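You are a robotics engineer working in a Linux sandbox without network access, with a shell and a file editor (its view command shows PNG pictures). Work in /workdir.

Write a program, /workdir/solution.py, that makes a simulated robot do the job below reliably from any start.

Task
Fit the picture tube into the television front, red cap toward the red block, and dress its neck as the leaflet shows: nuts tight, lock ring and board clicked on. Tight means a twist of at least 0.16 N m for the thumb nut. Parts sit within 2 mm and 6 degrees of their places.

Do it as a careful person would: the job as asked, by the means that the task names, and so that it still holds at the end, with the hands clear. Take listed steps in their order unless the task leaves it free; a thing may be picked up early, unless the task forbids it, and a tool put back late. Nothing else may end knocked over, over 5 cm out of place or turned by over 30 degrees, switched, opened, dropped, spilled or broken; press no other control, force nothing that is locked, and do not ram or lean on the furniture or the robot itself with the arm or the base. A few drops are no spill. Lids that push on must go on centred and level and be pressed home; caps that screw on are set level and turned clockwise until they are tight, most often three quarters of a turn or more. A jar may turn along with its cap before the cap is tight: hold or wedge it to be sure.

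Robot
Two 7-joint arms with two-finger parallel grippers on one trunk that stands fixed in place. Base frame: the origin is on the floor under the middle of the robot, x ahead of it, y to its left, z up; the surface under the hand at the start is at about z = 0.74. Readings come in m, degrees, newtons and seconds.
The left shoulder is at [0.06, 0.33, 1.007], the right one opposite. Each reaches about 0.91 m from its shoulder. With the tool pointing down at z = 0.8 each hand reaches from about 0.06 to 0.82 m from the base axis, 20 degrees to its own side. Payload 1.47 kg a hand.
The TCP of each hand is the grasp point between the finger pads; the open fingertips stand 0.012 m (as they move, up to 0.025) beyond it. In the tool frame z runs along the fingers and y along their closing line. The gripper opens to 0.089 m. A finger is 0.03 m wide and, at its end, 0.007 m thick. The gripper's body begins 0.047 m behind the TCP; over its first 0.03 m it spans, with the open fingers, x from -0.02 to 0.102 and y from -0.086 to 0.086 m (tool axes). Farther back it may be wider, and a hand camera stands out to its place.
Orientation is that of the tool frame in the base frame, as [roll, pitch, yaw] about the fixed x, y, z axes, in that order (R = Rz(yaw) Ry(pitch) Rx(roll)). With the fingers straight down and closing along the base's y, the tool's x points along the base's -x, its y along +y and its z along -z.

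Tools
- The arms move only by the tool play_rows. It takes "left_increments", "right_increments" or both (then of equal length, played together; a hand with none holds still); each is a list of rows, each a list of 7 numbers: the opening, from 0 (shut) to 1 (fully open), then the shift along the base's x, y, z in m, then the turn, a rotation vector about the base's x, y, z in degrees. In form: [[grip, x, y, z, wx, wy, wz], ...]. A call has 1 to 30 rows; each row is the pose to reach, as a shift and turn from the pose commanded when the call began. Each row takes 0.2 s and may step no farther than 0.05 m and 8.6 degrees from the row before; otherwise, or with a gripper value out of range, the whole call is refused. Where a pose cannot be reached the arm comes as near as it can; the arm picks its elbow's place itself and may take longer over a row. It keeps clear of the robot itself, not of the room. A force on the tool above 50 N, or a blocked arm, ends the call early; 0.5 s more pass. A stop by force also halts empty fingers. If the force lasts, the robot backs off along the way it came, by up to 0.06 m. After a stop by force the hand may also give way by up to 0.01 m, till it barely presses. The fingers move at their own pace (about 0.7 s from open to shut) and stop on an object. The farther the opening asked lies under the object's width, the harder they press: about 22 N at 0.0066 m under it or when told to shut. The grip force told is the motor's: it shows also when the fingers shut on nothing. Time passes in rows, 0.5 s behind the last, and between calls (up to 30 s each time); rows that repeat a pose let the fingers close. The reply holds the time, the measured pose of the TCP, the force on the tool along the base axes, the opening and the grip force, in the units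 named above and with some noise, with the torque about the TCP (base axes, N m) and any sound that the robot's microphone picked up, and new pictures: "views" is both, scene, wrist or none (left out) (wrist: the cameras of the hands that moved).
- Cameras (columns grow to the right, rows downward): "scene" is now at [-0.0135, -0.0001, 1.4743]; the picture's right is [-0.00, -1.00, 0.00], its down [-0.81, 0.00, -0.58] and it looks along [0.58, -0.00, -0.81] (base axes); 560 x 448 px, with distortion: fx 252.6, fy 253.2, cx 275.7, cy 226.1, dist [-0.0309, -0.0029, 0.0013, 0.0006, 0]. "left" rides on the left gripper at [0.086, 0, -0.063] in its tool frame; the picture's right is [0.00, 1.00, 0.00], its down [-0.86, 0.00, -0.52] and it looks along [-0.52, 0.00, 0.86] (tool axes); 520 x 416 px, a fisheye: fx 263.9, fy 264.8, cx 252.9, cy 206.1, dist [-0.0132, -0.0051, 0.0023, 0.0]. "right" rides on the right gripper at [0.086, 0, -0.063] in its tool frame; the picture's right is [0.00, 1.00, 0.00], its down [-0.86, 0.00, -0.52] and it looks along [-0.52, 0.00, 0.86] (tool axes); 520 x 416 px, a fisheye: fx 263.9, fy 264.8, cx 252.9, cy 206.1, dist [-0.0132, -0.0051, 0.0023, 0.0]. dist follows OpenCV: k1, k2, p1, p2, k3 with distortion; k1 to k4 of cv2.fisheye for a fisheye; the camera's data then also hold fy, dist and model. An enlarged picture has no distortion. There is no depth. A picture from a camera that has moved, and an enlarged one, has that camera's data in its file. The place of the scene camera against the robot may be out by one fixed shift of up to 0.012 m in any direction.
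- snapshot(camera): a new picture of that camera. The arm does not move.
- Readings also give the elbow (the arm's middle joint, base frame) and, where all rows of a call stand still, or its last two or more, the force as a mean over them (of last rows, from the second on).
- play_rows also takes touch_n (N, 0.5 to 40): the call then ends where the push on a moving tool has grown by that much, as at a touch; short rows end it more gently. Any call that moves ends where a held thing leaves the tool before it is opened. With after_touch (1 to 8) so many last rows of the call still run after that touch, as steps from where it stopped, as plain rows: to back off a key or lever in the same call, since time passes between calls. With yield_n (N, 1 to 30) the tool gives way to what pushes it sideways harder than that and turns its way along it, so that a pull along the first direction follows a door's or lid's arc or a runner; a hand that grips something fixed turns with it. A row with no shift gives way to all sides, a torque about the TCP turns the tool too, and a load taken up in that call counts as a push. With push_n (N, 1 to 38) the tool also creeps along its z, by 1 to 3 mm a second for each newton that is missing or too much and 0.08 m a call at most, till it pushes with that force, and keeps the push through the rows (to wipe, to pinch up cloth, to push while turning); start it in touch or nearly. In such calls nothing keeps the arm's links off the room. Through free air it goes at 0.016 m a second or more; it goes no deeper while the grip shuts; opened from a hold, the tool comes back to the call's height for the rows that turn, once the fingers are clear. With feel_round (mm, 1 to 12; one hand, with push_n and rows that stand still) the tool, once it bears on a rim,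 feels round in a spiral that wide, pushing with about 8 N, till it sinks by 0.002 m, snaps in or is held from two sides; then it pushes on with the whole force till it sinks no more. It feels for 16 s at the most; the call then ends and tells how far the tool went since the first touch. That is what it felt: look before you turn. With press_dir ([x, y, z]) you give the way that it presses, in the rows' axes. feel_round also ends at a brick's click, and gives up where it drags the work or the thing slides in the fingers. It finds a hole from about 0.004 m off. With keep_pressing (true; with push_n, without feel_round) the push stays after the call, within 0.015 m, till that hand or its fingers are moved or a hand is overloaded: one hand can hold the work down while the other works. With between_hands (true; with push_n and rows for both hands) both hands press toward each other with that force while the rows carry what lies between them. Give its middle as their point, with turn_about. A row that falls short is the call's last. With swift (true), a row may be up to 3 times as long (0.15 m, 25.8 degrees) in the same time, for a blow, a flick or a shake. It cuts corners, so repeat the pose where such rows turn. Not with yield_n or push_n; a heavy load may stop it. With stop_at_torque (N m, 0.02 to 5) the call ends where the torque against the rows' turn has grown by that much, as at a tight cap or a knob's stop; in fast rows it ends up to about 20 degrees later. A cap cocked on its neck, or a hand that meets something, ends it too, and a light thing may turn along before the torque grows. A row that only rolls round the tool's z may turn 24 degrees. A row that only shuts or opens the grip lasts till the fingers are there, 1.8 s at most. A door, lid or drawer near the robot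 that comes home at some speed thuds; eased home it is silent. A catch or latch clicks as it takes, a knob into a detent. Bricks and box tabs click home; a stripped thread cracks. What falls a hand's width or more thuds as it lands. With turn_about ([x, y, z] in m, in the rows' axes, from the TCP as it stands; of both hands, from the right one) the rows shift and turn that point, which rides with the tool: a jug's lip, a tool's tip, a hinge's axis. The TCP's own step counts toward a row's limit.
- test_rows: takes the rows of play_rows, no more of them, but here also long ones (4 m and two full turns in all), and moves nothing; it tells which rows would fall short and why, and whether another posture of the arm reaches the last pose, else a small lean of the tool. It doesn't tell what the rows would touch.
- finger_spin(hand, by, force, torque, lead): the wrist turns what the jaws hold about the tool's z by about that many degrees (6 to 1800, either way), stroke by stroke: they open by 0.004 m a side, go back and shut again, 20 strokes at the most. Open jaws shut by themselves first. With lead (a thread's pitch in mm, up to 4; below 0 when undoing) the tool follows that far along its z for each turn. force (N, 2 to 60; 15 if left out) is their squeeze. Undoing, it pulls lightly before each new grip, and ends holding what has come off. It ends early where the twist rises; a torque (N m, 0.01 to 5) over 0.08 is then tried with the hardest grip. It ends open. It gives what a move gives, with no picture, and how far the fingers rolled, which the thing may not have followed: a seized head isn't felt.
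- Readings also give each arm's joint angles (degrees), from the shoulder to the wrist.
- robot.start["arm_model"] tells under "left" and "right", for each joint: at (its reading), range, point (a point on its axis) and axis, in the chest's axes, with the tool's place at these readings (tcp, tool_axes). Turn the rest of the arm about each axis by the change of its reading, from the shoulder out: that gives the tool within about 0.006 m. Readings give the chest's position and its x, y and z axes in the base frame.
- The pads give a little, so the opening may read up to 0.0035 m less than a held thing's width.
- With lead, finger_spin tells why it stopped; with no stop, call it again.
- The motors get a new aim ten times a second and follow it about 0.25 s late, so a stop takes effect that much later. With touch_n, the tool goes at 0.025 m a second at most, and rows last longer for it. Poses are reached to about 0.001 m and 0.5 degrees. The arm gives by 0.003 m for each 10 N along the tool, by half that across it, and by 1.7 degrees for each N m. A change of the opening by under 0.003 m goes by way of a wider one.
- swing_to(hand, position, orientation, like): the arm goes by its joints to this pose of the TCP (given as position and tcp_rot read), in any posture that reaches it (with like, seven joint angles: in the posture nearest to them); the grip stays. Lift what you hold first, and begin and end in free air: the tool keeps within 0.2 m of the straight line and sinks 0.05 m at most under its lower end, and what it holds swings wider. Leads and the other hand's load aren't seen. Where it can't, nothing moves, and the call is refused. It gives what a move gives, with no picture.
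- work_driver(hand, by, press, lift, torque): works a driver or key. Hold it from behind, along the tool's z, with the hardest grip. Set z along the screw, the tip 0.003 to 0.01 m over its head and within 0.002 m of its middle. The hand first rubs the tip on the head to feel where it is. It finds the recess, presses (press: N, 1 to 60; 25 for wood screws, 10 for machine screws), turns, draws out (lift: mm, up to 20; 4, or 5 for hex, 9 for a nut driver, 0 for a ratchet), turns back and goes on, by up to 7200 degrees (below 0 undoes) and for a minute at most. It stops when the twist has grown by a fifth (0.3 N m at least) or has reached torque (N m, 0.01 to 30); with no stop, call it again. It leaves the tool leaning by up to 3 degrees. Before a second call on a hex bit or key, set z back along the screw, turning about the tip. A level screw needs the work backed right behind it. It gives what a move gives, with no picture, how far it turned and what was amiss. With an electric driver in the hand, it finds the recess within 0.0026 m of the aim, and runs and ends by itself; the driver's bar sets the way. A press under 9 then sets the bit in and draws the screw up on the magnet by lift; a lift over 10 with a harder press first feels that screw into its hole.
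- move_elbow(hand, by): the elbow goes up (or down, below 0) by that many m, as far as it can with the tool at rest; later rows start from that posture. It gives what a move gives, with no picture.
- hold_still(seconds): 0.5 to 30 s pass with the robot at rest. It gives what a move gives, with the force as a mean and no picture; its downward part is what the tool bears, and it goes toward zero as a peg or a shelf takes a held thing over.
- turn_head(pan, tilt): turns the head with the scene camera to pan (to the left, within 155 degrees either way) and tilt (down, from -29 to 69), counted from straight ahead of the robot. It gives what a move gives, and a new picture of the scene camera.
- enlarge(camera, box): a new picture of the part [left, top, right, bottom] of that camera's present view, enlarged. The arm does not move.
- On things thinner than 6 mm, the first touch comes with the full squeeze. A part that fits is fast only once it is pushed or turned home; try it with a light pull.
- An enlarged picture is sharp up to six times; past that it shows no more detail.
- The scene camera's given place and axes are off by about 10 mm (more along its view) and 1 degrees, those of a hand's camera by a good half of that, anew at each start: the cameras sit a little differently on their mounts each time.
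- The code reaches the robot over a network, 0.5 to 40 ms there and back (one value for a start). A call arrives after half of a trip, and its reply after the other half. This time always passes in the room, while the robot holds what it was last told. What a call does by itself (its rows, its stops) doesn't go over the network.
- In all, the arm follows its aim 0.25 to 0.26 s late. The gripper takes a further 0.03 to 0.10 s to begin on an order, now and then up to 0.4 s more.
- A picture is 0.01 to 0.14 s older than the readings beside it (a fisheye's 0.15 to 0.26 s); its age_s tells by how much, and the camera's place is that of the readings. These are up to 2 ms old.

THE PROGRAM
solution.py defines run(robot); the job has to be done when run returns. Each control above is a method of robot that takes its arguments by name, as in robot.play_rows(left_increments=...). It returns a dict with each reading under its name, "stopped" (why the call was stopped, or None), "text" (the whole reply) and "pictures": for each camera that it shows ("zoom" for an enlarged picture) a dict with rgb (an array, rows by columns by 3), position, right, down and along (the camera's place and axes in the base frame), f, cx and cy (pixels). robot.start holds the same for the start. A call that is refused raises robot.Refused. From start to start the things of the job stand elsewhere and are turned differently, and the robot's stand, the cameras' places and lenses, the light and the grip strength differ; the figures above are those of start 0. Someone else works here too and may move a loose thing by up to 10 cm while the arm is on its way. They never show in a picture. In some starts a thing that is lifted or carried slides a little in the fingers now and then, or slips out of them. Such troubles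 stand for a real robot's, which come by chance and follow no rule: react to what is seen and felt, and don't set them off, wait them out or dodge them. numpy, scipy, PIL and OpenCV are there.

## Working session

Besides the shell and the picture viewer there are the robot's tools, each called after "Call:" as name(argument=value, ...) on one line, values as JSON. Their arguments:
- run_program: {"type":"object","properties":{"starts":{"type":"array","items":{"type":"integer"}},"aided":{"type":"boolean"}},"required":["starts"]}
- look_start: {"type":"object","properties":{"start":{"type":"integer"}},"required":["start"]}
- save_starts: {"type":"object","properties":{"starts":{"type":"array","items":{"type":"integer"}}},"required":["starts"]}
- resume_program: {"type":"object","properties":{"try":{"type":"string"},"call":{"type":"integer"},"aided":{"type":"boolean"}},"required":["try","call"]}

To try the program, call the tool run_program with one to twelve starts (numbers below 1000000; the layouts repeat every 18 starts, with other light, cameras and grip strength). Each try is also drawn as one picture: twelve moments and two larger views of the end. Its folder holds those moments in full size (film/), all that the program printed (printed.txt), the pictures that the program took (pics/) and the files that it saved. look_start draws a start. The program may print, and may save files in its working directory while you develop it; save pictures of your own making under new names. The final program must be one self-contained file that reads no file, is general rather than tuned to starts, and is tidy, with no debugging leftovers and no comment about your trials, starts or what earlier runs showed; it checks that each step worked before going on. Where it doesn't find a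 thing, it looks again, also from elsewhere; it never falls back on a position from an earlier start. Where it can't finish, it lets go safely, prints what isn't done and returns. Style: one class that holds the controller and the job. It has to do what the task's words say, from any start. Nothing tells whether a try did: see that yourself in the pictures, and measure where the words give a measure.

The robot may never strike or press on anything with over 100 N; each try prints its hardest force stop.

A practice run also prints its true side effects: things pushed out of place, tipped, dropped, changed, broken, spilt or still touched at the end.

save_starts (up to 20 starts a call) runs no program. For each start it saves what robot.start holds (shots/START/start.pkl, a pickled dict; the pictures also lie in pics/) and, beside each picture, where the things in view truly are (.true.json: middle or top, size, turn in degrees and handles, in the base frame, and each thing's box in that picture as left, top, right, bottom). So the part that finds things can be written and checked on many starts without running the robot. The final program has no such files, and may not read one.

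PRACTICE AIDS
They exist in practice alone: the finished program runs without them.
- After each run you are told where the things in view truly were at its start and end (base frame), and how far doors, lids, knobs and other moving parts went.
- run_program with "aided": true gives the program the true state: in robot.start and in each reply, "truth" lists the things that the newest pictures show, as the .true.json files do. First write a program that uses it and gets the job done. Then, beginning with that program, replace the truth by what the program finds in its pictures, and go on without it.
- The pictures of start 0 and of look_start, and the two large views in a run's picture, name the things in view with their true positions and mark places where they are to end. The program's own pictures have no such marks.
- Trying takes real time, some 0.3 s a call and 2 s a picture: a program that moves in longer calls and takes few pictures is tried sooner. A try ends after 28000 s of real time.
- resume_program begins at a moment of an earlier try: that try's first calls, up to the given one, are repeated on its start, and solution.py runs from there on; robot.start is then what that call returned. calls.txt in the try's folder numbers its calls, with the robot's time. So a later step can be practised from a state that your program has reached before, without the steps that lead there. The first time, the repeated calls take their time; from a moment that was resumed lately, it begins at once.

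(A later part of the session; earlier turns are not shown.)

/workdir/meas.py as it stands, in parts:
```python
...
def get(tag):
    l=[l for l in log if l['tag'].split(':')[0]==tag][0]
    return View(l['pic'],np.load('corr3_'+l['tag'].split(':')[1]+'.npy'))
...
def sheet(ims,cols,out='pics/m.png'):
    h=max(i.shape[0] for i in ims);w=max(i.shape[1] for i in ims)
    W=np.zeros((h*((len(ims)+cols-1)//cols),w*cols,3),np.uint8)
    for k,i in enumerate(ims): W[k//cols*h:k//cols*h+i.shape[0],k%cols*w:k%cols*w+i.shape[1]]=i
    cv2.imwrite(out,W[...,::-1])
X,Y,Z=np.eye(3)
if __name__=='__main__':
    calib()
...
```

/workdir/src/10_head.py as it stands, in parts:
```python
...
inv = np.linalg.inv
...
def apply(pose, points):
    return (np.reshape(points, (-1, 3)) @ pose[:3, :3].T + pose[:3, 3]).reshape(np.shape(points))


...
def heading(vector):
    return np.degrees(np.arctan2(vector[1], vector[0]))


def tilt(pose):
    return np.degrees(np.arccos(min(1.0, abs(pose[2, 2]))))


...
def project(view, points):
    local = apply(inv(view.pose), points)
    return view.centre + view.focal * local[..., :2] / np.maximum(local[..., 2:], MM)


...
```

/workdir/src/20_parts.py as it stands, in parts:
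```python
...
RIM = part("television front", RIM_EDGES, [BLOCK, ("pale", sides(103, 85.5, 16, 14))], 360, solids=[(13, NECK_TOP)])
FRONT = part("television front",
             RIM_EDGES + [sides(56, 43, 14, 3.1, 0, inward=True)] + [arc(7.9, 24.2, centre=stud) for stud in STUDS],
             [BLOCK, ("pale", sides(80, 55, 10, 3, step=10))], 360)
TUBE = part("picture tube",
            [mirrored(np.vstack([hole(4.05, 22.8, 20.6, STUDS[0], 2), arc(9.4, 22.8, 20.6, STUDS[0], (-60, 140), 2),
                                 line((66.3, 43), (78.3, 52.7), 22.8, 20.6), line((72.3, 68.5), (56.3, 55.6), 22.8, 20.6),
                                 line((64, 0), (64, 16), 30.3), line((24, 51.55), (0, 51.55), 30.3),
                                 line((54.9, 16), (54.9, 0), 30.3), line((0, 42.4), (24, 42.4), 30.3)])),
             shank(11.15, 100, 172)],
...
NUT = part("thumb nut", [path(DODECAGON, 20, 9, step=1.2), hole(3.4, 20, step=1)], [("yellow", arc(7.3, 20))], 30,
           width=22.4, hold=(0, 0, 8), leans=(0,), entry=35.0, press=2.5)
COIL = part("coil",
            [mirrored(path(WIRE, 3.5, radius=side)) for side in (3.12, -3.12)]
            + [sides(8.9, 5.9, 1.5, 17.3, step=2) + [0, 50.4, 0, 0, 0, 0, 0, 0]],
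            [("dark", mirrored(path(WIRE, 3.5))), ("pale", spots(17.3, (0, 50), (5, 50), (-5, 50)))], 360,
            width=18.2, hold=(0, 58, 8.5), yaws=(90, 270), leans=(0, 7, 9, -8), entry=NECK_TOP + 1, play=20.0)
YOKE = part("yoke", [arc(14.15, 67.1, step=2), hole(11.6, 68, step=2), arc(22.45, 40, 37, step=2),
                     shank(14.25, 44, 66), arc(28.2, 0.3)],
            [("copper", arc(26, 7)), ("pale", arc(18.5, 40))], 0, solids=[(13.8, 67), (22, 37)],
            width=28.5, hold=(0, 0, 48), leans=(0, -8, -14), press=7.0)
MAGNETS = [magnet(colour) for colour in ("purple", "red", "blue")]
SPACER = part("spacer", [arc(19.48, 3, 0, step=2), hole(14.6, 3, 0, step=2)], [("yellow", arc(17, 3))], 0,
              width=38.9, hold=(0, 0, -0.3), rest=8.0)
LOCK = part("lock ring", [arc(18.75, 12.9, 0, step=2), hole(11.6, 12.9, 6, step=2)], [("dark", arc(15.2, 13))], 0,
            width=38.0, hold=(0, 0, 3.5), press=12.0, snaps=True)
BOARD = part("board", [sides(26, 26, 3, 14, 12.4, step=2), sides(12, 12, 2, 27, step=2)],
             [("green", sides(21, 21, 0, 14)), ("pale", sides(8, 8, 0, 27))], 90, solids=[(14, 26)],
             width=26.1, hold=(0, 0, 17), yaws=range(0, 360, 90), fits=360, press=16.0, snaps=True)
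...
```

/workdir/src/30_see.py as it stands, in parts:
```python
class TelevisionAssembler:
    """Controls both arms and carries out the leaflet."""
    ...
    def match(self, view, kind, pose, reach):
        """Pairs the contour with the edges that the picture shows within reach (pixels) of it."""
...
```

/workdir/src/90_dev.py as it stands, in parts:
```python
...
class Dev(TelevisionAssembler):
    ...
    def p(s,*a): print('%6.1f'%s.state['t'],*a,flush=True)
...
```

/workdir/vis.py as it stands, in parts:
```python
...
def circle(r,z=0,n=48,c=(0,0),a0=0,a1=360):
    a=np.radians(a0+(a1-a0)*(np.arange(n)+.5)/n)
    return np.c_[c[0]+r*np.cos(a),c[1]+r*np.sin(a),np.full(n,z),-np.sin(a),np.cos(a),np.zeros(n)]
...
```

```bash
        slope = norm(profile[:, 2:] - profile[:, :-2], axis=2)
        peaks = (slope[:, 1:-1] > slope[:, :-2]) & (slope[:, 1:-1] >= slope[:, 2:])
        ranked = peaks * slope[:, 1:-1] * np.exp(-0.5 * (steps[2:-2] / reach) ** 2)
        best, rows = ranked.argmax(1), np.arange(len(points))
        before, peak, after = (slope[rows, best + k] for k in range(3))
        offset = steps[best + 2] + np.clip((before - after) / np.minimum(before - 2 * peak + after, -1e-6), -1, 1) / 4
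        contrast = ranked.max(1) / (profile.mean((1, 2)) + 25)
        return SimpleNamespace(points=points, pixels=pixels + offset[:, None] * normals, normals=normals,
                               offset=offset, weight=np.clip((contrast - 0.03) / 0.1, 0, 1))

    @staticmethod
    def misfit(view, pose, pairs):
        return pairs.weight * ((project(view, apply(pose, pairs.points)) - pairs.pixels) * pairs.normals).sum(1)

    def fit(self, view, kind, pose, spread):
        """Draws a pose onto the edges in the picture. Returns it, and the share of the contour that agrees."""
        pixel = norm(pose[:3, 3] - view.pose[:3, 3]) / view.focal / MM
        spread = spread * [1, 1, 1, 1, 1, kind.symmetry > 0]
        for reach in np.clip(np.array([max(1.5, kind.radius / 35), 1.5, 1.0, 0.6, 0.4]) / pixel, 2, 10):
            pairs = self.match(view, kind, pose, reach)
            if pairs is None:
                return pose, 0.0
            pose = nudged(pose, solve(lambda change: self.misfit(view, nudged(pose, change), pairs) * 3 / reach, spread))
        agreeing = np.abs(self.misfit(view, pose, pairs)) < pairs.weight * max(1.0, 0.25 / pixel)
        return pose, np.mean(agreeing & (pairs.weight > 0.2))

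    @staticmethod
    def colours(rgb, middle_grey):
        """Where a picture has each of the colours that parts are told by."""
        tone = np.log(rgb + 10)
        red, blue = tone[..., 0] - tone[..., 1], tone[..., 2] - tone[..., 1]
        nearest = np.argmin([(red - hue[0]) ** 2 + (blue - hue[1]) ** 2 for hue in HUES.values()], axis=0)
        masks = {name: nearest == index for index, name in enumerate(HUES)}
        bright = rgb.max(-1) / middle_grey
        return masks | {"dark": (bright < 0.7) & (masks["grey"] | masks["mat"]), "pale": (bright > 0.6) & masks["grey"]}

    def scan(self, view, kind, pose, reach, turn, cell):
        """Scores every place within reach (mm) and turn (degrees) of a pose, by edge directions and colours.

        Returns the best score for each cell of a grid about the pose, and the turn that gave it.
        """
        cells, border = np.int32(np.broadcast_to(reach, 2) / cell), int((kind.radius + 8) / cell) + 3
        steps = [np.arange(-count - border, count + border + 1) * cell for count in cells]
        grid = np.stack(np.meshgrid(*steps, 0.0, indexing="ij"), axis=-1)[:, :, 0]
        blur = 0.4 * cell * MM * view.focal / norm(pose[:3, 3] - view.pose[:3, 3])
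        image = cv2.GaussianBlur(view.rgb, (0, 0), max(blur, 0.3))
        middle_grey = np.median(view.rgb[::4, ::4].max(-1)) + 1

        @cache
        def layer(height):
            points = apply(pose, (grid + height * UP) * MM)
            return sample(image, project(view, points)), self.visible(view, points)

        def soften(values, height):
            return cv2.GaussianBlur(np.float32(values * layer(height)[1]), (0, 0), 0.6)

        terms = []
        edges = kind.edges[kind.edges[:, 5] == 0]
        edges = edges[::max(1, len(edges) // 70)]
        edges[:, :3] += edges[:, 7:] * np.cross(edges[:, 3:6], UP)
        for height in np.unique(edges[:, 2]):
            dx, dy = np.gradient(np.log(layer(height)[0] + 20), axis=(0, 1))
            total = (dx ** 2 + dy ** 2).sum(-1) + 0.012
            maps = [soften(each.sum(-1) / total, height) for each in (dy ** 2 - dx ** 2, -2 * dx * dy)]
            terms.append((edges[edges[:, 2] == height], maps, 1 / len(edges)))
        for index, (name, rows) in enumerate(kind.paint):
            maps = [soften(self.colours(layer(rows[0, 2])[0], middle_grey)[name], rows[0, 2])]
            terms.append((rows, maps, 1 / len(rows) / len(kind.paint)))
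            if index == 0:
                around = arc(kind.radius + 8, 0, step=kind.radius / 2)
                terms.append((around, maps, -0.6 / len(around)))

        size = 2 * cells + 1
        best, turns = np.full(size, -1.0, np.float32), np.zeros(size)
        turn = min(turn, kind.symmetry / 2)
        for angle in np.linspace(-turn, turn, 1 + 2 * round(np.radians(turn) * kind.radius / cell / 1.5)):
            score, spin = np.zeros_like(best), frame(yaw=angle)
            for rows, maps, weight in terms:
                corners = np.rint(apply(spin, rows[:, :3])[:, :2] / cell).astype(int) + border
                doubled = 2 * (np.arctan2(rows[:, 4], rows[:, 3]) + np.radians(angle))
                gains = np.c_[np.cos(doubled), np.sin(doubled)] if len(maps) == 2 else np.ones((len(rows), 1))
                for (i, j), gain in zip(corners, np.float32(weight * gains)):
                    for values, factor in zip(maps, gain):
                        score += factor * values[i:i + size[0], j:j + size[1]]
            turns[score > best] = angle
            best = np.maximum(best, score)
        return best, turns

    def detect(self, view, kind, pose, reach, turn=180, cell=None, count=1):
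        """The likeliest places of a kind of part near a pose, best first, each with its score (up to 2)."""
        cell = cell or max(kind.radius / 24, np.max(reach) / 350)
        scores, turns = self.scan(view, kind, pose, reach, turn, cell)
        found = []
        for _ in range(count):
            i, j = np.unravel_index(scores.argmax(), scores.shape)
            x, y = (np.array([i, j]) - np.array(scores.shape) // 2) * cell * MM
            found.append((pose @ frame(x, y, 0, turns[i, j]), float(scores[i, j])))
            cv2.circle(scores, (int(j), int(i)), int(1.5 * kind.radius / cell), -1, -1)
        return found

    def measure(self, view, kind, guess, reach, turn=180, least_score=0.7):
        """The pose of a part near a guess, or None. Height and slant stay as guessed unless the picture differs."""
        pose, score = self.detect(view, kind, guess, reach, turn)[0]
        if kind.radius > 40:
            pose, _ = self.detect(view, kind, pose, kind.radius / 12, 5, kind.radius / 80)[0]
        kept, kept_share = self.fit(view, kind, pose, LEVEL)
        free, free_share = self.fit(view, kind, self.fit(view, kind, kept, FREE)[0], FREE)
        differs = abs((inv(kept) @ free)[2, 3]) > 0.8 * MM or tilt(inv(kept) @ free) > 45 / kind.radius
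        pose, share = (free, free_share) if differs and free_share > kept_share + 0.03 else (kept, kept_share)
        self.note(view, kind, guess, score, kept, kept_share, free, free_share, pose)
        return pose if score > least_score and share > 0.5 else None

    def look(self, hand, kind, guess, reach, turn=180, least_score=0.7):
        """Takes a picture with the hand's camera and measures a part in it."""
        view = self.photograph(hand, apply(guess, kind.edges[:, :3] * MM), reach)
        pose = self.measure(view, kind, guess, reach, turn, least_score)
        if kind is BOARD and pose is not None and turn > 45:
            return max((pose @ frame(yaw=yaw) for yaw in range(0, 360, 90)), key=lambda pose: self.traces(view, pose))
        return pose

    @staticmethod
    def traces(view, pose):
        """How well the board's printed traces agree with a pose; the outline alone leaves four ways open."""
        outward = np.cross(TRACES[:, 3:6], UP)
        points = TRACES[:, :3] + np.array([-0.7, 0.5])[:, None, None] * outward
        on, beside = np.log(sample(view.rgb, project(view, apply(pose, points * MM)))[..., 1] + 10)
        return np.clip(on - beside, -0.1, 0.1).mean()
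EOF
sed -i 's/^import functools$/from functools import cache\nfrom itertools import pairwise/' src/10_head.py
cat > src/40_move.py <<'EOF'

    # ---- Moving the hands

    def tool(self, hand):
        return frame(*self.state[f"{hand}_position"], *self.state[f"{hand}_tcp_rot"][::-1])

    def width(self, hand):
        return self.state[f"{hand}_grip_width"] / MM

    def play(self, hand, poses, **options):
        """Leads a hand through the poses. Returns why it stopped early, or None."""
        for first in range(0, len(poses), 30):
            batch, start = poses[first:first + 30], self.aim[hand]
            rows, turned = [], np.zeros(3)
            for pose in batch:
                turn = turn_vector(pose @ inv(start))
                turned = min(turn, turn - 360 * unit(turn), key=lambda each: norm(each - turned))
                rows.append(np.r_[self.opening[hand] / FULL_OPENING, pose[:3, 3] - start[:3, 3], turned].tolist())
            self.state = self.robot.play_rows(**{f"{hand}_increments": rows}, **options)
            self.clicked |= any(sound in str(self.state.get("heard")) for sound in ("snap", "click"))
            distance, angle = gap(self.tool(hand), batch[-1])
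            if self.state["stopped"] or distance > 10 or angle > 4:
                self.aim[hand] = self.tool(hand)
                return self.state["stopped"] or "the arm fell short"
            self.aim[hand] = batch[-1]
        return None

    def move(self, hand, goal, step=10.0, rest=0, **options):
        return self.play(hand, between(self.aim[hand], goal, step, 5.0) + [goal] * rest, **options)

    def set_grip(self, hand, opening):
        self.opening[hand] = min(opening, FULL_OPENING)
        self.play(hand, [self.aim[hand]] * (3 if opening == 0 else 1))

    def descend(self, hand, goals, force):
        """Goes slowly through the goals until the tool is pushed back with that force. Returns whether it was."""
        self.aim[hand] = self.tool(hand)
        last_stretch = shifted(goals[-1], z=min(0.006, (self.aim[hand][2, 3] - goals[-1][2, 3]) / 2))
        stops = [self.aim[hand], *goals[:-1], last_stretch]
        poses = [pose for start, goal in pairwise(stops) for pose in between(start, goal, 2.5, 2.0)]
        return bool(self.play(hand, poses + between(last_stretch, goals[-1], 1.0) + [goals[-1]], touch_n=force))

    def twist(self, hand, pose):
        """How far the camera's side is turned from facing away from the shoulder; the last joint follows this."""
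        return wrap(heading(pose[:, 0]) - heading(pose[:3, 3] - self.shoulder[hand]))

    def spare_reach(self, hand, pose):
        """How much farther out (mm) the arm could hold this pose."""
        wrist = pose[:3, 3] - 0.247 * pose[:3, 2] - self.shoulder[hand]
        return (np.sqrt(max(0.649 ** 2 - wrist[2] ** 2, 0)) + 0.076 - norm(wrist[:2])) / MM

    def within_reach(self, hand, pose, spare=8.0):
        outward = unit(pose[:2, 3] - self.shoulder[hand][:2])
        return shifted(pose, *outward * min(0, self.spare_reach(hand, pose) - spare) * MM)

    def obstacles(self, without=None):
        """Points on everything that stands on the table."""
        things = [(FRONT, self.front)] + [(thing.kind, thing.pose) for thing in self.loose if thing is not without]
        things += [(kind, self.front @ seat) for kind, seat in self.fitted if kind is TUBE]
        shapes = [np.vstack([kind.edges[::3]] + [arc(*solid, step=6) for solid in kind.solids]) for kind, _ in things]
        return np.vstack([apply(pose, shape[:, :3] * MM) for shape, (_, pose) in zip(shapes, things)])

    def room(self, pose, boxes, obstacles):
        """The room (mm) that boxes in the tool frame leave to the obstacles, and to the leaflet behind the mat."""
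        local = apply(inv(pose), obstacles[norm(obstacles[:, :2] - pose[:2, 3], axis=1) < 0.22]) / MM
        outside = np.maximum(boxes[:, :1] - local, local - boxes[:, 1:])
        distance = norm(np.maximum(outside, 0), axis=-1) + np.minimum(outside.max(-1), 0)
        corners = apply(pose, np.stack([boxes[:, pick, range(3)] for pick in product((0, 1), repeat=3)]) * MM)
        height = corners[..., 2] - self.front[2, 3]
        behind = np.maximum(self.mat[:, 0].max() + 0.02 + 0.25 * height - corners[..., 0], height - 0.28)
        return distance.min(initial=100), behind.min() / MM

    def park(self, hand):
        home = frame(0.3, 0.47 * HANDS[hand], TABLE + 0.33) @ FLIP
        if gap(self.aim[hand], home)[0] > 20:
            self.travel(hand, home)

    def travel(self, hand, goal):
        """Goes up, across at a height that clears everything, and down to the goal. Returns why it stopped."""
        start = self.aim[hand]
        wrist = self.state[f"{hand}_joint angles"][6] * HANDS[hand]
        bearing = [heading(pose[:3, 3] - self.shoulder[hand]) for pose in (start, goal)]
        spin = self.twist(hand, goal) - wrist - wrap(self.twist(hand, start) - wrist) + bearing[1] - bearing[0]
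        boxes = self.hand_boxes(max(self.opening[hand], self.width(hand)))
        if self.load and self.load.hand == hand:
            shape = self.load.thing.kind.edges[:, :3]
            points = apply(self.load.pose, np.vstack([shape, shape * [1, 1, 0]]) * MM) / MM
            boxes = np.vstack([boxes, [[points.min(0), points.max(0)]]])
        obstacles = self.obstacles(self.load and self.load.thing)
        lowest = max(start[2, 3], goal[2, 3])
        for height in np.arange(lowest, max(lowest, TABLE + 0.33) + 0.02, 0.02):
            up, over = (self.within_reach(hand, shifted(pose, z=height - pose[2, 3])) for pose in (start, goal))
            across = between(up, over, spin=spin)
            if self.mat is None or all(min(self.room(pose, boxes, obstacles)) > 16 for pose in across):
                break
        rise = between(start, up, 25.0) if gap(start, up)[0] > 2 else []
        sink = between(over, goal, 25.0) if gap(over, goal)[0] > 2 else []
        return self.play(hand, (rise + across if rise else between(start, over, spin=spin)) + sink + [goal] * 3)

    def go(self, hand, goal):
        """Takes a hand to the goal, with the other one out of its way."""
        for other in HANDS.keys() - {hand}:
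            self.park(other)
        return self.travel(hand, goal)

    # ---- Choosing hand and grip

    @staticmethod
    def grip(kind, yaw, lean):
        """The pose of the tool in the frame of the part that it holds."""
        finger = np.sqrt(55 ** 2 - (kind.width / 2 - 9) ** 2) - 30.7
        return frame(*np.array(kind.hold) * MM, yaw, lean) @ frame(z=finger * MM) @ FLIP

    def strain(self, hand, pose, boxes, obstacles, least_room):
        """How awkward a pose is: infinite if the arm cannot hold it, or with less than least_room (mm)."""
        spare, twist = self.spare_reach(hand, pose), abs(self.twist(hand, pose))
        if spare < 8 or twist > 150:
            return np.inf
        room, behind = self.room(pose, boxes, obstacles)
        if room < least_room:
            return np.inf
        return max(0, 35 - spare) / 15 + (twist / 130) ** 4 + max(0, 14 - room) / 3 + max(0, 10 - behind) / 15

    def best_move(self, thing, start, goals, lift):
        """The easiest way for one hand to take a thing from start to one of the goals, coming from lift (mm) above."""
        kind, obstacles = thing.kind, self.obstacles(thing)
        boxes = self.hand_boxes(kind.width + 16)
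        best = SimpleNamespace(cost=np.inf)
        for lean, hand, yaw in product(kind.leans, HANDS, kind.yaws):
            grip = self.grip(kind, yaw, lean)
            cost = abs(lean) / 8 + abs(self.twist(hand, start @ grip) - self.twist(hand, self.aim[hand])) / 500
            if cost < best.cost:
                cost += self.strain(hand, start @ grip, boxes, obstacles, -np.inf)
            for index, goal in enumerate(goals):
                spare = self.spare_reach(hand, shifted(goal @ grip, z=lift * MM)) + kind.play
                if cost < best.cost and spare > 4:
                    total = (cost + max(0, 20 - spare) / 8 + self.strain(hand, goal @ grip, boxes, obstacles, 0)
                             + abs(self.twist(hand, goal @ grip) - self.twist(hand, start @ grip)) / 500)
                    if total < best.cost:
                        best = SimpleNamespace(cost=total, hand=hand, grip=grip, goal=goal, index=index)
        return best

    def free_spots(self, thing, near):
        """Poses in which a thing could be set down on the mat, nearest first."""
        kind, obstacles = thing.kind, self.obstacles(thing)[:, :2]
        places = np.array(list(product(*(np.arange(low, high, 0.025) for low, high in zip(self.mat.min(0), self.mat.max(0))))))
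        for place in sorted(places, key=lambda place: norm(place - near)):
            on_mat = cv2.pointPolygonTest(np.float32(self.mat), place.tolist(), True) > (0.5 * kind.radius + 10) * MM
            nearby = obstacles[norm(obstacles - place, axis=1) < (kind.radius + 30) * MM]
            if on_mat and norm(place - self.front[:2, 3]) > 0.12 and (norm(nearby - place, axis=1) > 0.045).all():
                for yaw in range(0, kind.fits, 45):
                    spot = frame(*place, self.front[2, 3], yaw)
                    outline = apply(spot, kind.edges[::4, :3] * MM)[:, None, :2]
                    if norm(outline - nearby, axis=-1).min(initial=1) > 0.015:
                        yield spot

    def plan(self, thing, seats):
        """How to move a thing to one of its seats, or else to a spot from which the other hand can."""
        lift = thing.kind.entry + HOVER - seats[0][2, 3] / MM
        goals = [self.front @ seat for seat in seats]
        move = self.best_move(thing, thing.pose, goals, lift)
        if move.cost < np.inf:
            move.seat = seats[move.index]
            return move
        relays = []
        for spot in self.free_spots(thing, self.front[:2, 3] * [0.7, 0.5]):
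            move = self.best_move(thing, thing.pose, [spot], HOVER)
            if move.cost < np.inf:
                move.cost, move.seat = move.cost + self.best_move(thing, spot, goals, lift).cost, None
                relays += [move] if move.cost < np.inf else []
            if len(relays) == 25:
                break
        if not relays:
            raise RuntimeError(f"no hand can bring the {thing.kind.name} to its place")
        return min(relays, key=lambda move: move.cost)
EOF
sed -i 's/^from itertools import pairwise$/from itertools import pairwise, product/' src/10_head.py
sed -i 's/^NUT_DOWN = 27.0$/NUT_DOWN = 27.0\nHOVER = 10.0/' src/20_parts.py
cat > src/50_job.py <<'EOF'

    # ---- Finding the things

    def set_up(self):
        """Finds the mat and the front, then each hand camera's true place on its mount, then the loose parts."""
        for hand in HANDS:
            self.park(hand)
        view = self.overview()
        mask = cv2.morphologyEx(np.uint8(self.colours(view.rgb, 1)["mat"]), cv2.MORPH_OPEN, np.ones((7, 7)))
        outlines = cv2.findContours(mask, cv2.RETR_EXTERNAL, cv2.CHAIN_APPROX_SIMPLE)[0]
        if not outlines:
            raise RuntimeError("the mat is not to be seen")
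        pixels = cv2.boxPoints(cv2.minAreaRect(max(outlines, key=cv2.contourArea)))
        rays = np.c_[pixels - view.centre, np.full(4, view.focal)] * (view.pose[2, 3] - TABLE) / view.focal
        self.mat = apply(view.pose, rays)[:, :2]
        self.front = self.search(view, FRONT, 1)[0].pose
        seen_at = self.front[:3, 3].copy()
        self.survey(view)
        self.calibrate("right")
        self.scene_shift = self.front[:3, 3] - seen_at
        self.mat += self.scene_shift[:2]
        for thing in self.loose:
            thing.pose = shifted(thing.pose, *self.scene_shift)
        self.calibrate("left")

    def search(self, view, kind, count):
        """Up to count loose parts of a kind that a view of the mat and its surroundings shows."""
        middle = frame(*self.mat.mean(0), self.front[2, 3] + kind.rest * MM)
        found = self.detect(view, kind, middle, np.ptp(self.mat, axis=0) / 2 / MM + 120, count=count + 5)
        taken = [project(view, (self.front @ seat)[:3, 3]) for fitted, seat in self.fitted if fitted is kind]
        self.note_search(view, kind, found)
        return [SimpleNamespace(kind=kind, pose=pose) for pose, score in found if score > 0.9
                and all(norm(project(view, pose[:3, 3]) - pixel) > 15 for pixel in taken)][:count]

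    def survey(self, view):
        kinds = [kind for kind, _ in self.todo]
        self.loose = [thing for kind in {kind.name: kind for kind in kinds}.values()
                      for thing in self.search(view, kind, sum(other is kind for other in kinds))]

    def find(self, kind):
        """A loose part of that kind."""
        for attempt in range(2):
            things = [thing for thing in self.loose if thing.kind is kind]
            if things:
                return things[0]
            if attempt == 0:
                for hand in HANDS:
                    self.park(hand)
                self.survey(self.overview())
        raise RuntimeError(f"the {kind.name} is not to be found")

    def calibrate(self, hand):
        """Looks at the front from four sides and solves for the camera's mount and the front's pose together."""
        for _ in range(3):
            sightings, guess = [], self.front
            for twist, lean in ((0, -22), (-100, 0), (100, 0), (20, 0)):
                yaw = heading(guess[:3, 3] - self.shoulder[hand]) + twist
                self.go(hand, self.within_reach(hand, frame(*guess[:3, 3], yaw, lean) @ frame(z=0.225) @ FLIP, 20))
                reach = 15 if sightings else 45
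                view = self.photograph(hand, apply(guess, FRONT.edges[:, :3] * MM), reach)
                pose = self.measure(view, FRONT, guess, reach + 15)
                if pose is not None:
                    pose = self.fit(view, FRONT, pose, FREE)[0]
                    sightings.append((view, self.match(view, FRONT, pose, 2)))
                    guess = frame(*pose[:3, 3], heading(pose[:, 0]))

            def mounted(change):
                return nudged(self.mount[hand], change[:6])

            def errors(change):
                return 3 * np.concatenate([
                    self.misfit(view, view.pose @ inv(view.tool @ mounted(change)) @ nudged(guess, change[6:]), pairs)
                    for view, pairs in sightings])

            self.front = guess
            if len(sightings) == 4:
                change = solve(errors, np.array([10, 10, 10, 1, 1, 1, 20, 20, 10, 0, 0, 5.0]), 15)
                self.note_calibration(hand, change, errors(change) / 3, nudged(guess, change[6:]))
                if np.mean(np.abs(errors(change)) < 3) > 0.85:
                    self.mount[hand], self.front = mounted(change), nudged(guess, change[6:])
                    return
        raise RuntimeError(f"the {hand} camera gives no clear view of the front")

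    def track_front(self, hand, near=(0, 0)):
        """Measures the front anew by the stretch of its rim near a place in it: it slides easily."""
        rim = RIM.edges[norm(RIM.edges[:, :2] - near, axis=1) < 135, :3]
        for reach, turn in ((12, 8), (110, 45)):
            view = self.photograph(hand, apply(self.front, rim * MM), reach)
            pose = self.measure(view, RIM, self.front, reach, turn, 0.3)
            if pose is not None:
                level = frame(*pose[:2, 3], self.front[2, 3], heading(pose[:, 0]))
                self.front = self.fit(view, RIM, level, LEVEL)[0]
                return
        raise RuntimeError("the television front is not to be seen")

    def measure_neck(self, hand):
        """Finds where the tube stands in the front; its ears have some play on the studs."""
        seat, offsets = frame(z=STEPS[0][1][2] * MM), []
        for twist in (-45, 45):
            yaw = heading(self.front[:3, 3] - self.shoulder[hand]) + twist
            self.go(hand, self.within_reach(hand, frame(*self.front[:3, 3] + 0.235 * UP, yaw) @ FLIP))
            view = self.photograph(hand, apply(self.front, RIM.edges[:, :3] * MM), 15)
            front = self.measure(view, RIM, self.front, 15, 10)
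            if front is not None:
                self.front = self.fit(view, RIM, frame(*front[:2, 3], self.front[2, 3], heading(front[:, 0])), LEVEL)[0]
                tube, share = self.fit(view, TUBE, self.front @ seat, LEVEL)
                offsets += [(inv(self.front @ seat) @ tube)[:3, 3] / MM] if share > 0.4 else []
        if not offsets:
            raise RuntimeError("the tube is not to be seen in the front")
        self.note_neck(offsets)
        self.neck = np.mean(offsets, axis=0)

    # ---- Handling a part

    def approach(self, thing, seats):
        """Brings a hand over a thing and measures it there. Returns the planned move, or None if it is gone."""
        kind, seen_by = thing.kind, None
        for _ in range(4):
            move = self.plan(thing, seats)
            above = self.above(thing, move)
            distance, angle = gap(self.aim[move.hand], above)
            if seen_by == move.hand and distance < 22 and angle < 25:
                return move
            self.opening[move.hand] = kind.width + 16
            self.go(move.hand, above)
            pose = self.look(move.hand, kind, thing.pose, 28)
            if pose is None:
                self.loose = [other for other in self.loose if other is not thing]
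                return None
            thing.pose, seen_by = pose, move.hand
        return None

    def above(self, thing, move):
        """The pose from which the hand sees a thing well, with the fingertips over it and over the neck it is on."""
        kind = thing.kind
        top = thing.pose[2, 3] + (kind.height + 25) * MM
        if self.fitted and norm(thing.pose[:2, 3] - self.front[:2, 3]) < 0.03:
            top = max(top, self.front[2, 3] + (NECK_TOP + 12) * MM)
        return self.within_reach(move.hand, shifted(thing.pose @ move.grip, z=top - thing.pose[2, 3] - kind.hold[2] * MM))

    def holds(self, hand, kind):
        return -4 < self.width(hand) - kind.width < 2.5

    def pick(self, thing, move):
        """Grips a thing and lifts it clear. Returns whether it is in the hand."""
        hand, kind = move.hand, thing.kind
        goal, above = thing.pose @ move.grip, self.above(thing, move)
        self.move(hand, above)
        self.move(hand, shifted(goal, z=(kind.height - kind.hold[2] + 4) * MM), 5.0, rest=1)
        self.descend(hand, [shifted(goal, z=(kind.height - kind.hold[2] + 1) * MM), goal], 4.0)
        if gap(self.tool(hand), goal)[0] < 2.5:
            self.set_grip(hand, 0)
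            if self.holds(hand, kind):
                self.load = SimpleNamespace(hand=hand, thing=thing, pose=inv(move.grip))
                self.load.pose[[0, 2], 3] = (inv(self.tool(hand)) @ thing.pose)[[0, 2], 3]
                self.move(hand, self.within_reach(hand, shifted(goal, z=min(above[2, 3] - goal[2, 3], 0.04))), 6.0)
                if self.holds(hand, kind):
                    return True
        self.release(hand, kind, above)
        return False

    def release(self, hand, kind, above):
        self.load = None
        self.set_grip(hand, kind.width + 16)
        start = self.aim[hand]
        straight = shifted(start, z=max(0.0, above[2, 3] - start[2, 3]) * 0.6)
        self.play(hand, between(start, straight, 12.0) + between(straight, above, 12.0) + [above] * 3)

    def check_load(self):
        """Measures how the part sits in the fingers. Returns whether it can be fitted as it sits."""
        hand, kind = self.load.hand, self.load.thing.kind
        if not self.holds(hand, kind):
            return False
        tool = self.tool(hand)
        pose = self.look(hand, kind, tool @ self.load.pose, 9, 12, 0.2)
        if pose is None:
            return False
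        self.note_load(self.load.pose, inv(tool) @ pose)
        self.load.pose = inv(tool) @ pose
        return True

    def set_down(self, spot=None):
        """Puts the load on the mat, at a free spot nearby if none is given."""
        hand, thing, grip = self.load.hand, self.load.thing, inv(self.load.pose)
        if spot is None:
            boxes, obstacles = self.hand_boxes(thing.kind.width + 16), self.obstacles(thing)
            spots = (free @ frame(yaw=yaw) for free in self.free_spots(thing, self.tool(hand)[:2, 3])
                     for yaw in range(0, 360, thing.kind.fits))
            spot = next((each for each in spots if self.strain(hand, each @ grip, boxes, obstacles, 10) < 1), None)
        if spot is not None and not self.travel(hand, shifted(spot @ grip, z=0.02)):
            self.descend(hand, [shifted(spot @ grip, z=-0.004)], 3.0)
        thing.pose = self.tool(hand) @ self.load.pose
        thing.pose = frame(*thing.pose[:2, 3], self.front[2, 3], heading(thing.pose[:, 0]))
        self.release(hand, thing.kind, self.above(thing, SimpleNamespace(hand=hand, grip=grip)))

    def insert(self, seat):
        """Lowers the load onto its seat and presses it home. Returns whether it got there."""
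        hand, kind = self.load.hand, self.load.thing.kind
        height = seat[2, 3] / MM

        def tool_at(level, aside=0.0):
            return self.front @ shifted(seat, 0, aside * MM, (level - height) * MM) @ inv(self.load.pose)

        def hover():
            return self.within_reach(hand, tool_at(kind.entry + HOVER), 4)

        self.travel(hand, hover())
        for _ in range(4):
            if not self.check_load():
                return False
            self.track_front(hand, seat[:2, 3] / MM)
            if gap(self.aim[hand], hover())[0] > 8:
                self.travel(hand, hover())
                continue
            self.move(hand, hover(), 4.0)
            self.move(hand, self.within_reach(hand, tool_at(kind.entry + 3), 4), 2.5, rest=2)
            if kind is COIL:
                way = [tool_at(level, -1.2) for level in (140, height + 12)]
            else:
                way = [tool_at(kind.entry + 1.5)]
            self.clicked = False
            overshoot = 0 if height == LOWEST_RING else 2 + 0.35 * kind.press
            self.descend(hand, way + [tool_at(height - overshoot)], kind.press)
            left = (inv(self.front @ seat) @ self.tool(hand) @ self.load.pose)[2, 3] / MM
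            self.note_insert(kind, left)
            if self.holds(hand, kind) and (self.clicked if kind.snaps else left < 1.5):
                return True
            self.play(hand, between(self.aim[hand], tool_at(kind.entry - 30 if kind is COIL else kind.entry), 5.0))
            self.move(hand, hover(), 5.0, rest=3)
        return False

    def tighten(self, hand, grip_pose):
        """Turns the nut in the fingers down its stud, stroke by stroke. Returns whether it came tight."""
        boxes, obstacles = self.hand_boxes(NUT.width + 10), self.obstacles()

        def turned(angle, down=0.0):
            return shifted(grip_pose @ frame(yaw=-angle), z=-down * MM)

        def last_free(way):
            angle = 0
            while (abs(self.twist(hand, grip_pose) + angle + way) < 155
                   and self.room(turned(angle + way, 5), boxes, obstacles)[0] > 5):
                angle += way
            return angle

        first, last = last_free(30), last_free(-30)
        first = min(first, last + 210)
        angle, total, snug, tight = 0, 0.0, False, 0
        while tight < 2 and total < 9 * 360 and first > last:
            down = min(0.3 + total / 360, 5.3)
            self.opening[hand] = NUT.width + 10
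            self.play(hand, [self.aim[hand]] + between(self.aim[hand], turned(first, down), 2.0, 22.0, first - angle),
                      swift=True)
            self.aim[hand] = self.tool(hand)
            self.opening[hand] = 0
            span = min(first - last, 60) if snug else first - last
            stroke = between(turned(first, down), turned(first - span, down), turn=3.0 if snug else 8.0, spin=-span)
            stopped = self.play(hand, [self.aim[hand], turned(first, down)] + stroke,
                                stop_at_torque=0.22 if snug else 0.12)
            torque = abs(self.state[f"{hand}_moment"][2])
            angle = first - span / 2 + wrap(heading(self.tool(hand)[:, 0]) - heading(turned(first - span / 2)[:, 0]))
            total += first - angle
            self.note_stroke(first, angle, total, stopped, torque)
            if not self.holds(hand, NUT):
                return False
            tight += snug and (bool(stopped) or torque > 0.2)
            snug = bool(stopped) or torque > 0.1
        return tight == 2

    def install(self, kind, place):
        """Brings one part of a kind to its place in the front, and checks that it sits there."""
        place = np.add(place, self.neck)
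        seat = frame(*place * MM)
        released = shifted(seat, z=max(0.0, LOWEST_RING - place[2]) * MM) if kind.rest else seat
        seats = [released @ frame(yaw=yaw) for yaw in range(0, 360, kind.fits)]
        for _ in range(8):
            thing = self.find(kind)
            move = self.approach(thing, seats)
            if move is None or not self.pick(thing, move):
                continue
            hand = move.hand
            if move.seat is None:
                self.set_down(move.goal)
                continue
            if not self.insert(move.seat):
                if self.holds(hand, kind):
                    self.set_down()
                else:
                    self.load = None
                    self.loose = [other for other in self.loose if other is not thing]
                continue
            grip = inv(self.load.pose)
            thing.pose = self.front @ shifted(move.seat, z=seat[2, 3] - released[2, 3])
            if kind is NUT:
                self.loose = [other for other in self.loose if other is not thing]
                if not self.tighten(hand, self.front @ move.seat @ grip):
                    raise RuntimeError("a thumb nut does not come tight")
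                thing.pose = shifted(thing.pose, z=(NUT_DOWN - place[2]) * MM)
                self.load = None
                self.release(hand, kind, shifted(self.aim[hand], z=0.04))
            else:
                self.release(hand, kind, self.above(thing, SimpleNamespace(hand=hand, grip=grip)))
            pose = self.look(hand, kind, thing.pose, 6, 15, 0.2)
            self.note_placed(thing.pose, pose)
            self.loose = [other for other in self.loose if other is not thing]
            self.fitted.append((kind, inv(self.front) @ thing.pose))
            return hand
        raise RuntimeError(f"the {kind.name} does not go into its place")

    def run(self):
        try:
            self.set_up()
            while self.todo:
                kind, place = self.todo[0]
                hand = self.install(kind, place)
                self.todo.pop(0)
                if kind is NUT and self.todo[0][0] is not NUT:
                    self.measure_neck(hand)
        except (RuntimeError, self.robot.Refused) as problem:
            print(f"Stopped: {problem}. Not done: {', '.join(kind.name for kind, _ in self.todo)}.")
            if self.load:
                self.set_down()
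        for hand in HANDS:
            self.park(hand)


def run(robot):
    TelevisionAssembler(robot).run()
EOF
python - <<'EOF'
s=open('/workdir/src/10_head.py').read()
s=s.replace('def solve(errors, spread):','def solve(errors, spread, rounds=5):').replace('for _ in range(5):\n        error','for _ in range(rounds):\n        error')
open('/workdir/src/10_head.py','w').write(s)
EOF
cat > src/90_dev.py <<'EOF'


# ======== development only ========
import pickle, time, traceback, os
def _d(p): return '%.1f %.1f %.1f y%.1f t%.1f'%(*(p[:3,3]*1000),heading(p[:,0]),tilt(p))
def _r(a,b):
    q=inv(a)@b; return '(%.2f %.2f %.2f y%.1f t%.1f)'%(*(q[:3,3]*1000),heading(q[:,0]),tilt(q))
class Dev(TelevisionAssembler):
    n=0
    def p(s,*a): print('%6.1f'%s.state['t'],*a,flush=True)
    def note(s,view,kind,guess,score,kept,ks,free,fs,pose):
        s.n+=1
        s.p('  see#%d'%s.n,kind.name,'sc %.2f'%score,'kept',_r(guess,kept),'%.2f'%ks,'free',_r(kept,free),'%.2f'%fs,'FREE' if pose is free else '','@',_d(pose))
        v=dict(vars(view)); v['rgb']=cv2.imencode('.png',np.uint8(view.rgb+.5))[1]
        with open('views.pkl','ab') as f: pickle.dump(dict(n=s.n,view=v,kind=kind.name,rim=kind is RIM,guess=guess,pose=pose,t=s.state['t'],held=bool(s.load)),f)
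    def note_search(s,view,kind,found):
        s.p('  search',kind.name,' | '.join('%.2f %.0f %.0f'%(sc,*p[:2,3]*1000) for p,sc in found[:6]))
        if view.tool is None and not hasattr(view,'saved'):
            view.saved=1; cv2.imwrite('top_%d.jpg'%s.state['t'],view.rgb[...,::-1])
    def note_calibration(s,hand,c,e,front): s.p('calib',hand,np.round(c[:6],2),'rms %.2f in %.2f'%(np.median(abs(e))*1.48,np.mean(abs(e)<1)),_d(front))
    def note_neck(s,o): s.p('neck',np.round(o,2).tolist())
    def note_load(s,a,b): s.p('  load change',_r(a,b),'w %.1f'%s.width(s.load.hand),'F',s.state[s.load.hand+'_finger_force'])
    def note_insert(s,k,left): s.p('  insert',k.name,'left %.2f'%left,'clicked',s.clicked)
    def note_stroke(s,a,b,t,st,tq):
        if st or tq>0.07: s.p('  stroke %.0f->%.0f total %.0f'%(a,b,t),bool(st),tq)
    def note_placed(s,a,b): s.p('  PLACED',None if b is None else _r(a,b))
    def plan(s,thing,seats):
        t=time.process_time(); m=super().plan(thing,seats)
        s.p('plan',thing.kind.name,m.hand,'cost %.2f'%m.cost,'tw %.0f>%.0f'%(s.twist(m.hand,thing.pose@m.grip),s.twist(m.hand,m.goal@m.grip)),'lean %.0f'%tilt(m.grip),'RELAY '+_d(m.goal) if m.seat is None else '','%.1fs'%(time.process_time()-t)); return m
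    def play(s,hand,poses,**o):
        r=super().play(hand,poses,**o); st=s.state; e=(s.tool(hand)[:3,3]-poses[-1][:3,3])*1000
        line='%s n%d %s at %s err %s F %s M %s w %.1f J7 %.0f %s %s'%(hand,len(poses),o or '',_d(s.tool(hand)),np.round(e,1),st[hand+'_force'],st[hand+'_moment'],s.width(hand),st[hand+'_joint angles'][6],st.get('heard') or '',(r or '')[:110])
        with open('moves.txt','a') as f: f.write('%6.1f %s\n'%(st['t'],line))
        if st.get('heard') or (r and 'asked' not in r): s.p('  !!',line)
        return r
    def install(s,kind,place):
        s.p('=====',kind.name,place); return super().install(kind,place)
def run(robot):
    d=Dev(robot)
    if 'ONLY' in globals(): ONLY(d)
    try: d.run()
    except Exception: traceback.print_exc()
    d.p('end; cpu %.0f'%time.process_time())
EOF
cat > build.sh <<'EOF'
#!/bin/sh
cd /workdir && cat src/10_head.py src/20_parts.py src/30_see.py src/40_move.py src/50_job.py src/90_dev.py $1 > solution.py && python -m py_compile solution.py
EOF
chmod +x build.sh; ./build.sh; python -c "
import solution as S, numpy as np
print(S.TelevisionAssembler.grip(S.COIL,90,7).round(3))
import pickle
st=pickle.load(open('shots/3/start.pkl','rb')); print({k:v for k,v in st['pictures']['left'].items() if k!='rgb'})
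"
```

```text
[[ 0.     1.    -0.     0.   ]
 [ 0.993 -0.    -0.122  0.061]
 [-0.122  0.    -0.993  0.033]
 [ 0.     0.     0.     1.   ]]
{'position': array([0.3018, 0.0514, 1.1206]), 'right': array([ 0.0012,  1.    , -0.0026]), 'down': array([8.553e-01, 4.000e-04, 5.182e-01]), 'along': array([ 0.5182, -0.0029, -0.8553]), 'f': 263.9, 'cx': 252.9, 'cy': 206.1, 'fy': 264.8, 'dist': array([-0.0132, -0.0051,  0.0023,  0.    ]), 'model': 'fisheye', 'age_s': 0.241}
```

Call:
run_program(starts=[3])

```text
start 3: the program ran to its end; ended at 105 s after 34 calls; force stops 0; side effects: none; picture: runs/016_start3/film.png
truly, at the start (base frame, m): television front middle [0.465, 0.015, 0.764], turned -90.0 degrees; picture tube middle [0.485, 0.275, 0.839], turned -90.0 degrees; degaussing coil middle [0.567, -0.4, 0.755], turned 65.0 degrees; deflection yoke middle [0.535, -0.2, 0.781], turned -90.0 degrees; purple magnet ring middle [0.34, -0.24, 0.756], turned 0.0 degrees; purple magnet ring middle [0.415, -0.31, 0.756], turned 0.0 degrees; red magnet ring middle [0.415, -0.17, 0.756], turned 0.0 degrees; red magnet ring middle [0.34, -0.31, 0.756], turned 0.0 degrees; blue magnet ring middle [0.415, -0.38, 0.756], turned 0.0 degrees; blue magnet ring middle [0.34, -0.17, 0.756], turned 0.0 degrees; spacer ring middle [0.415, -0.24, 0.756], turned -90.0 degrees; thumb nut middle [0.34, 0.365, 0.757], turned -90.0 degrees; thumb nut middle [0.34, 0.305, 0.757], turned -90.0 degrees; thumb nut middle [0.34, 0.245, 0.757], turned -90.0 degrees; thumb nut middle [0.352, 0.183, 0.757], turned -63.0 degrees; lock ring middle [0.34, -0.38, 0.753], turned -90.0 degrees
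truly, at the end (base frame, m): television front middle [0.465, 0.015, 0.764], turned -90.0 degrees; picture tube middle [0.485, 0.275, 0.839], turned -90.0 degrees; degaussing coil middle [0.567, -0.4, 0.755], turned 65.0 degrees; deflection yoke middle [0.535, -0.2, 0.781], turned -90.0 degrees; purple magnet ring middle [0.34, -0.24, 0.756], turned 0.0 degrees; purple magnet ring middle [0.415, -0.31, 0.756], turned 0.0 degrees; red magnet ring middle [0.415, -0.17, 0.756], turned 0.0 degrees; red magnet ring middle [0.34, -0.31, 0.756], turned 0.0 degrees; blue magnet ring middle [0.415, -0.38, 0.756], turned 0.0 degrees; blue magnet ring middle [0.34, -0.17, 0.756], turned 0.0 degrees; spacer ring middle [0.415, -0.24, 0.756], turned -90.0 degrees; thumb nut middle [0.34, 0.365, 0.757], turned -90.0 degrees; thumb nut middle [0.34, 0.305, 0.757], turned -90.0 degrees; thumb nut middle [0.34, 0.245, 0.757], turned -90.0 degrees; thumb nut middle [0.352, 0.183, 0.757], turned -63.0 degrees; lock ring middle [0.34, -0.38, 0.753], turned -90.0 degrees
-172 | 0.85 738 594 | 0.76 406 -318 | 0.76 328 -316 | 0.76 408 -172
  13.7   search spacer 1.83 406 -245 | 0.88 457 551 | 0.72 448 611 | 0.68 447 580 | 0.68 328 -316 | 0.68 406 -318
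  13.7   search lock ring 1.41 326 -391 | 1.16 397 -242 | 0.98 482 340 | 0.96 397 -170 | 0.91 338 325 | 0.91 340 388
  13.7   search board 1.46 437 436 | 0.80 401 102 | 0.80 397 -63 | 0.79 450 -63 | 0.79 454 104 | 0.78 736 116
  36.9   see#1 television front sc 1.45 kept (5.73 11.91 0.00 y3.5 t0.0) 0.57 free (1.22 -0.14 2.12 y0.1 t1.1) 0.69 FREE @ 469.3 14.5 742.1 y-90.0 t1.1
  43.2   see#2 television front sc 1.54 kept (1.44 -6.80 0.00 y-0.1 t0.0) 0.38 free (0.07 0.06 -1.03 y-0.0 t1.2) 0.49 FREE @ 462.5 13.0 741.1 y-90.2 t1.2
  50.6   see#3 television front sc 1.49 kept (-2.84 -5.11 0.00 y-0.1 t0.0) 0.43 free (0.31 -1.93 1.71 y-0.1 t1.1) 0.46 FREE @ 462.3 17.0 743.8 y-90.2 t1.1
  55.3   see#4 television front sc 1.54 kept (-4.52 -0.68 0.00 y-0.2 t0.0) 0.41 free (0.67 1.72 5.20 y0.1 t0.4) 0.45 FREE @ 470.3 18.3 747.3 y-90.1 t0.4
  59.3   see#5 television front sc 1.51 kept (-0.61 -0.80 0.00 y-0.1 t0.0) 0.63 free (0.35 0.31 -0.43 y0.1 t1.3) 0.65  @ 468.5 15.1 742.1 y-90.1 t0.0
  65.0   see#6 television front sc 1.55 kept (1.74 -6.32 0.00 y-0.1 t0.0) 0.39 free (0.08 0.03 -0.55 y-0.0 t1.1) 0.49 FREE @ 462.5 12.9 741.1 y-90.2 t1.1
  72.7   see#7 television front sc 1.51 kept (-2.80 -4.43 0.00 y-0.1 t0.0) 0.47 free (0.39 -1.93 2.28 y-0.1 t1.2) 0.46  @ 464.4 17.6 741.7 y-90.2 t0.0
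  77.1   see#8 television front sc 1.54 kept (0.44 -0.37 0.00 y-0.1 t0.0) 0.46 free (-0.07 -1.28 -0.82 y0.0 t0.7) 0.55 FREE @ 467.2 14.4 740.9 y-90.1 t0.7
  81.1   see#9 television front sc 1.49 kept (-1.29 1.92 0.00 y0.0 t0.0) 0.58 free (0.86 0.23 0.79 y0.1 t1.4) 0.64 FREE @ 469.3 14.8 741.6 y-90.0 t1.4
  87.0   see#10 television front sc 1.56 kept (1.85 -6.96 0.00 y-0.1 t0.0) 0.38 free (0.08 0.02 -0.82 y-0.0 t1.1) 0.48 FREE @ 462.4 12.9 740.8 y-90.2 t1.1
  94.7   see#11 television front sc 1.50 kept (-2.67 -4.83 0.00 y-0.2 t0.0) 0.46 free (0.34 -1.94 2.00 y-0.1 t1.3) 0.45  @ 464.5 17.5 741.7 y-90.2 t0.0
  99.1   see#12 television front sc 1.56 kept (0.34 -1.24 0.00 y-0.2 t0.0) 0.40 free (-0.04 -1.09 -0.92 y0.0 t0.8) 0.53 FREE @ 467.0 14.5 740.7 y-90.2 t0.8
Stopped: the right camera gives no clear view of the front. Not done: picture tube, thumb nut, thumb nut, thumb nut, thumb nut, coil, yoke, purple ring, purple ring, red ring, red ring, blue ring, blue ring, spacer, lock ring, board.
 104.9 end; cpu 32
```

```bash
cd /workdir && head -14 runs/016_start3/printed.txt && cat > off2.py <<'EOF'
import pickle,sys,time,numpy as np,cv2
from meas import sheet
exec(''.join(open('src/'+f).read() for f in['10_head.py','20_parts.py','30_see.py','40_move.py','50_job.py']))
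np.set_printoptions(precision=2,suppress=True,linewidth=200)
A=TelevisionAssembler.__new__(TelevisionAssembler)
def _d(p): return '%.1f %.1f %.1f y%.1f t%.1f'%(*(p[:3,3]*1000),heading(p[:,0]),tilt(p))
def _r(a,b):
    q=inv(a)@b; return '(%.2f %.2f %.2f y%.1f t%.1f)'%(*(q[:3,3]*1000),heading(q[:,0]),tilt(q))
def note(view,kind,guess,score,kept,ks,free,fs,pose): print('   ',kind.name,'sc %.2f'%score,'kept',_r(guess,kept),'%.2f'%ks,'free',_r(kept,free),'%.2f'%fs,'FREE' if pose is free else '','@',_d(pose))
A.note=note
KINDS={k.name:k for k in[FRONT,TUBE,NUT,COIL,YOKE,*MAGNETS,SPACER,LOCK,BOARD]}
def views(run):
    out={}
    with open(f'runs/{run}/views.pkl','rb') as f:
        while True:
            try: d=pickle.load(f)
            except EOFError: break
            v=SimpleNamespace(**d['view']); v.rgb=np.float32(cv2.imdecode(v.rgb,1)); d['view']=v; d['kind']=RIM if d['rim'] else KINDS.get(d['kind']); out[d['n']]=SimpleNamespace(**d)
    return out
def draw(v,kind,pose,text='',W=520):
    S=W/max(v.rgb.shape[:2])
    im=cv2.resize(np.uint8(255*(v.rgb/255)**0.7),None,fx=S,fy=S,interpolation=cv2.INTER_AREA)
    m=A.match(v,kind,pose,2.5) if pose is not None and kind is not None else None
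    if m is not None:
        for q,o,w in zip(project(v,apply(pose,m.points)),m.offset,m.weight):
            q=(q+0.5)*S-0.5
            cv2.circle(im,(int(q[0]*16),int(q[1]*16)),16,(0,255,0) if abs(o)<1.2 and w>0.2 else (255,0,255),-1,cv2.LINE_AA,4)
    cv2.putText(im,text,(5,18),0,0.55,(255,255,0),2)
    return im
if __name__=='__main__':
    W=int(sys.argv[1]); ims=[]
    for a in sys.argv[2:]:
        run,idx=a.split(':'); V=views(run)
        for part_ in idx.split(','):
            lo,*hi=map(int,part_.split('-'))
            for i in range(lo,(hi or [lo])[0]+1): ims.append(draw(V[i].view,V[i].kind,V[i].pose,f'{run[4:]} {i}',W))
    sheet(ims,1560//W)
EOF
python off2.py 780 016_start3:1-4
```

```text
  13.7   search television front 1.45 458 22 | 0.80 311 573 | 0.80 726 -209 | 0.77 280 -539 | 0.76 678 48 | 0.75 689 253
[ WARN:0@20.134] global loadsave.cpp:1063 imwrite_ Unsupported depth image for selected encoder is fallbacked to CV_8U.
  13.7   search picture tube 1.30 493 294 | 0.75 350 -327 | 0.74 326 27 | 0.62 364 -155 | 0.56 655 -193 | 0.43 536 -408
  13.7   search thumb nut 1.78 340 264 | 1.74 341 327 | 1.73 350 199 | 1.72 341 391 | 0.95 450 532 | 0.80 435 607
  13.7   search coil 1.60 559 -414 | 1.02 501 309 | 0.97 463 22 | 0.97 689 -248 | 0.96 283 -392 | 0.86 471 447
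  13.7   search yoke 1.17 533 -206 | 0.74 499 104 | 0.71 489 -65 | 0.67 401 -65 | 0.66 715 94 | 0.66 721 -221
  13.7   search purple ring 1.76 406 -318 | 1.73 329 -245 | 0.76 328 -316 | 0.76 408 -172 | 0.75 404 -391 | 0.73 331 -172
  13.7   search red ring 1.76 328 -316 | 1.76 408 -172 | 0.76 406 -318 | 0.76 394 24 | 0.75 404 -391 | 0.74 329 -245
  13.7   search blue ring 1.75 404 -391 | 1.72 331 -172 | 0.85 738 594 | 0.76 406 -318 | 0.76 328 -316 | 0.76 408 -172
  13.7   search spacer 1.83 406 -245 | 0.88 457 551 | 0.72 448 611 | 0.68 447 580 | 0.68 328 -316 | 0.68 406 -318
  13.7   search lock ring 1.41 326 -391 | 1.16 397 -242 | 0.98 482 340 | 0.96 397 -170 | 0.91 338 325 | 0.91 340 388
  13.7   search board 1.46 437 436 | 0.80 401 102 | 0.80 397 -63 | 0.79 450 -63 | 0.79 454 104 | 0.78 736 116
  36.9   see#1 television front sc 1.45 kept (5.73 11.91 0.00 y3.5 t0.0) 0.57 free (1.22 -0.14 2.12 y0.1 t1.1) 0.69 FREE @ 469.3 14.5 742.1 y-90.0 t1.1
  43.2   see#2 television front sc 1.54 kept (1.44 -6.80 0.00 y-0.1 t0.0) 0.38 free (0.07 0.06 -1.03 y-0.0 t1.2) 0.49 FREE @ 462.5 13.0 741.1 y-90.2 t1.2
```

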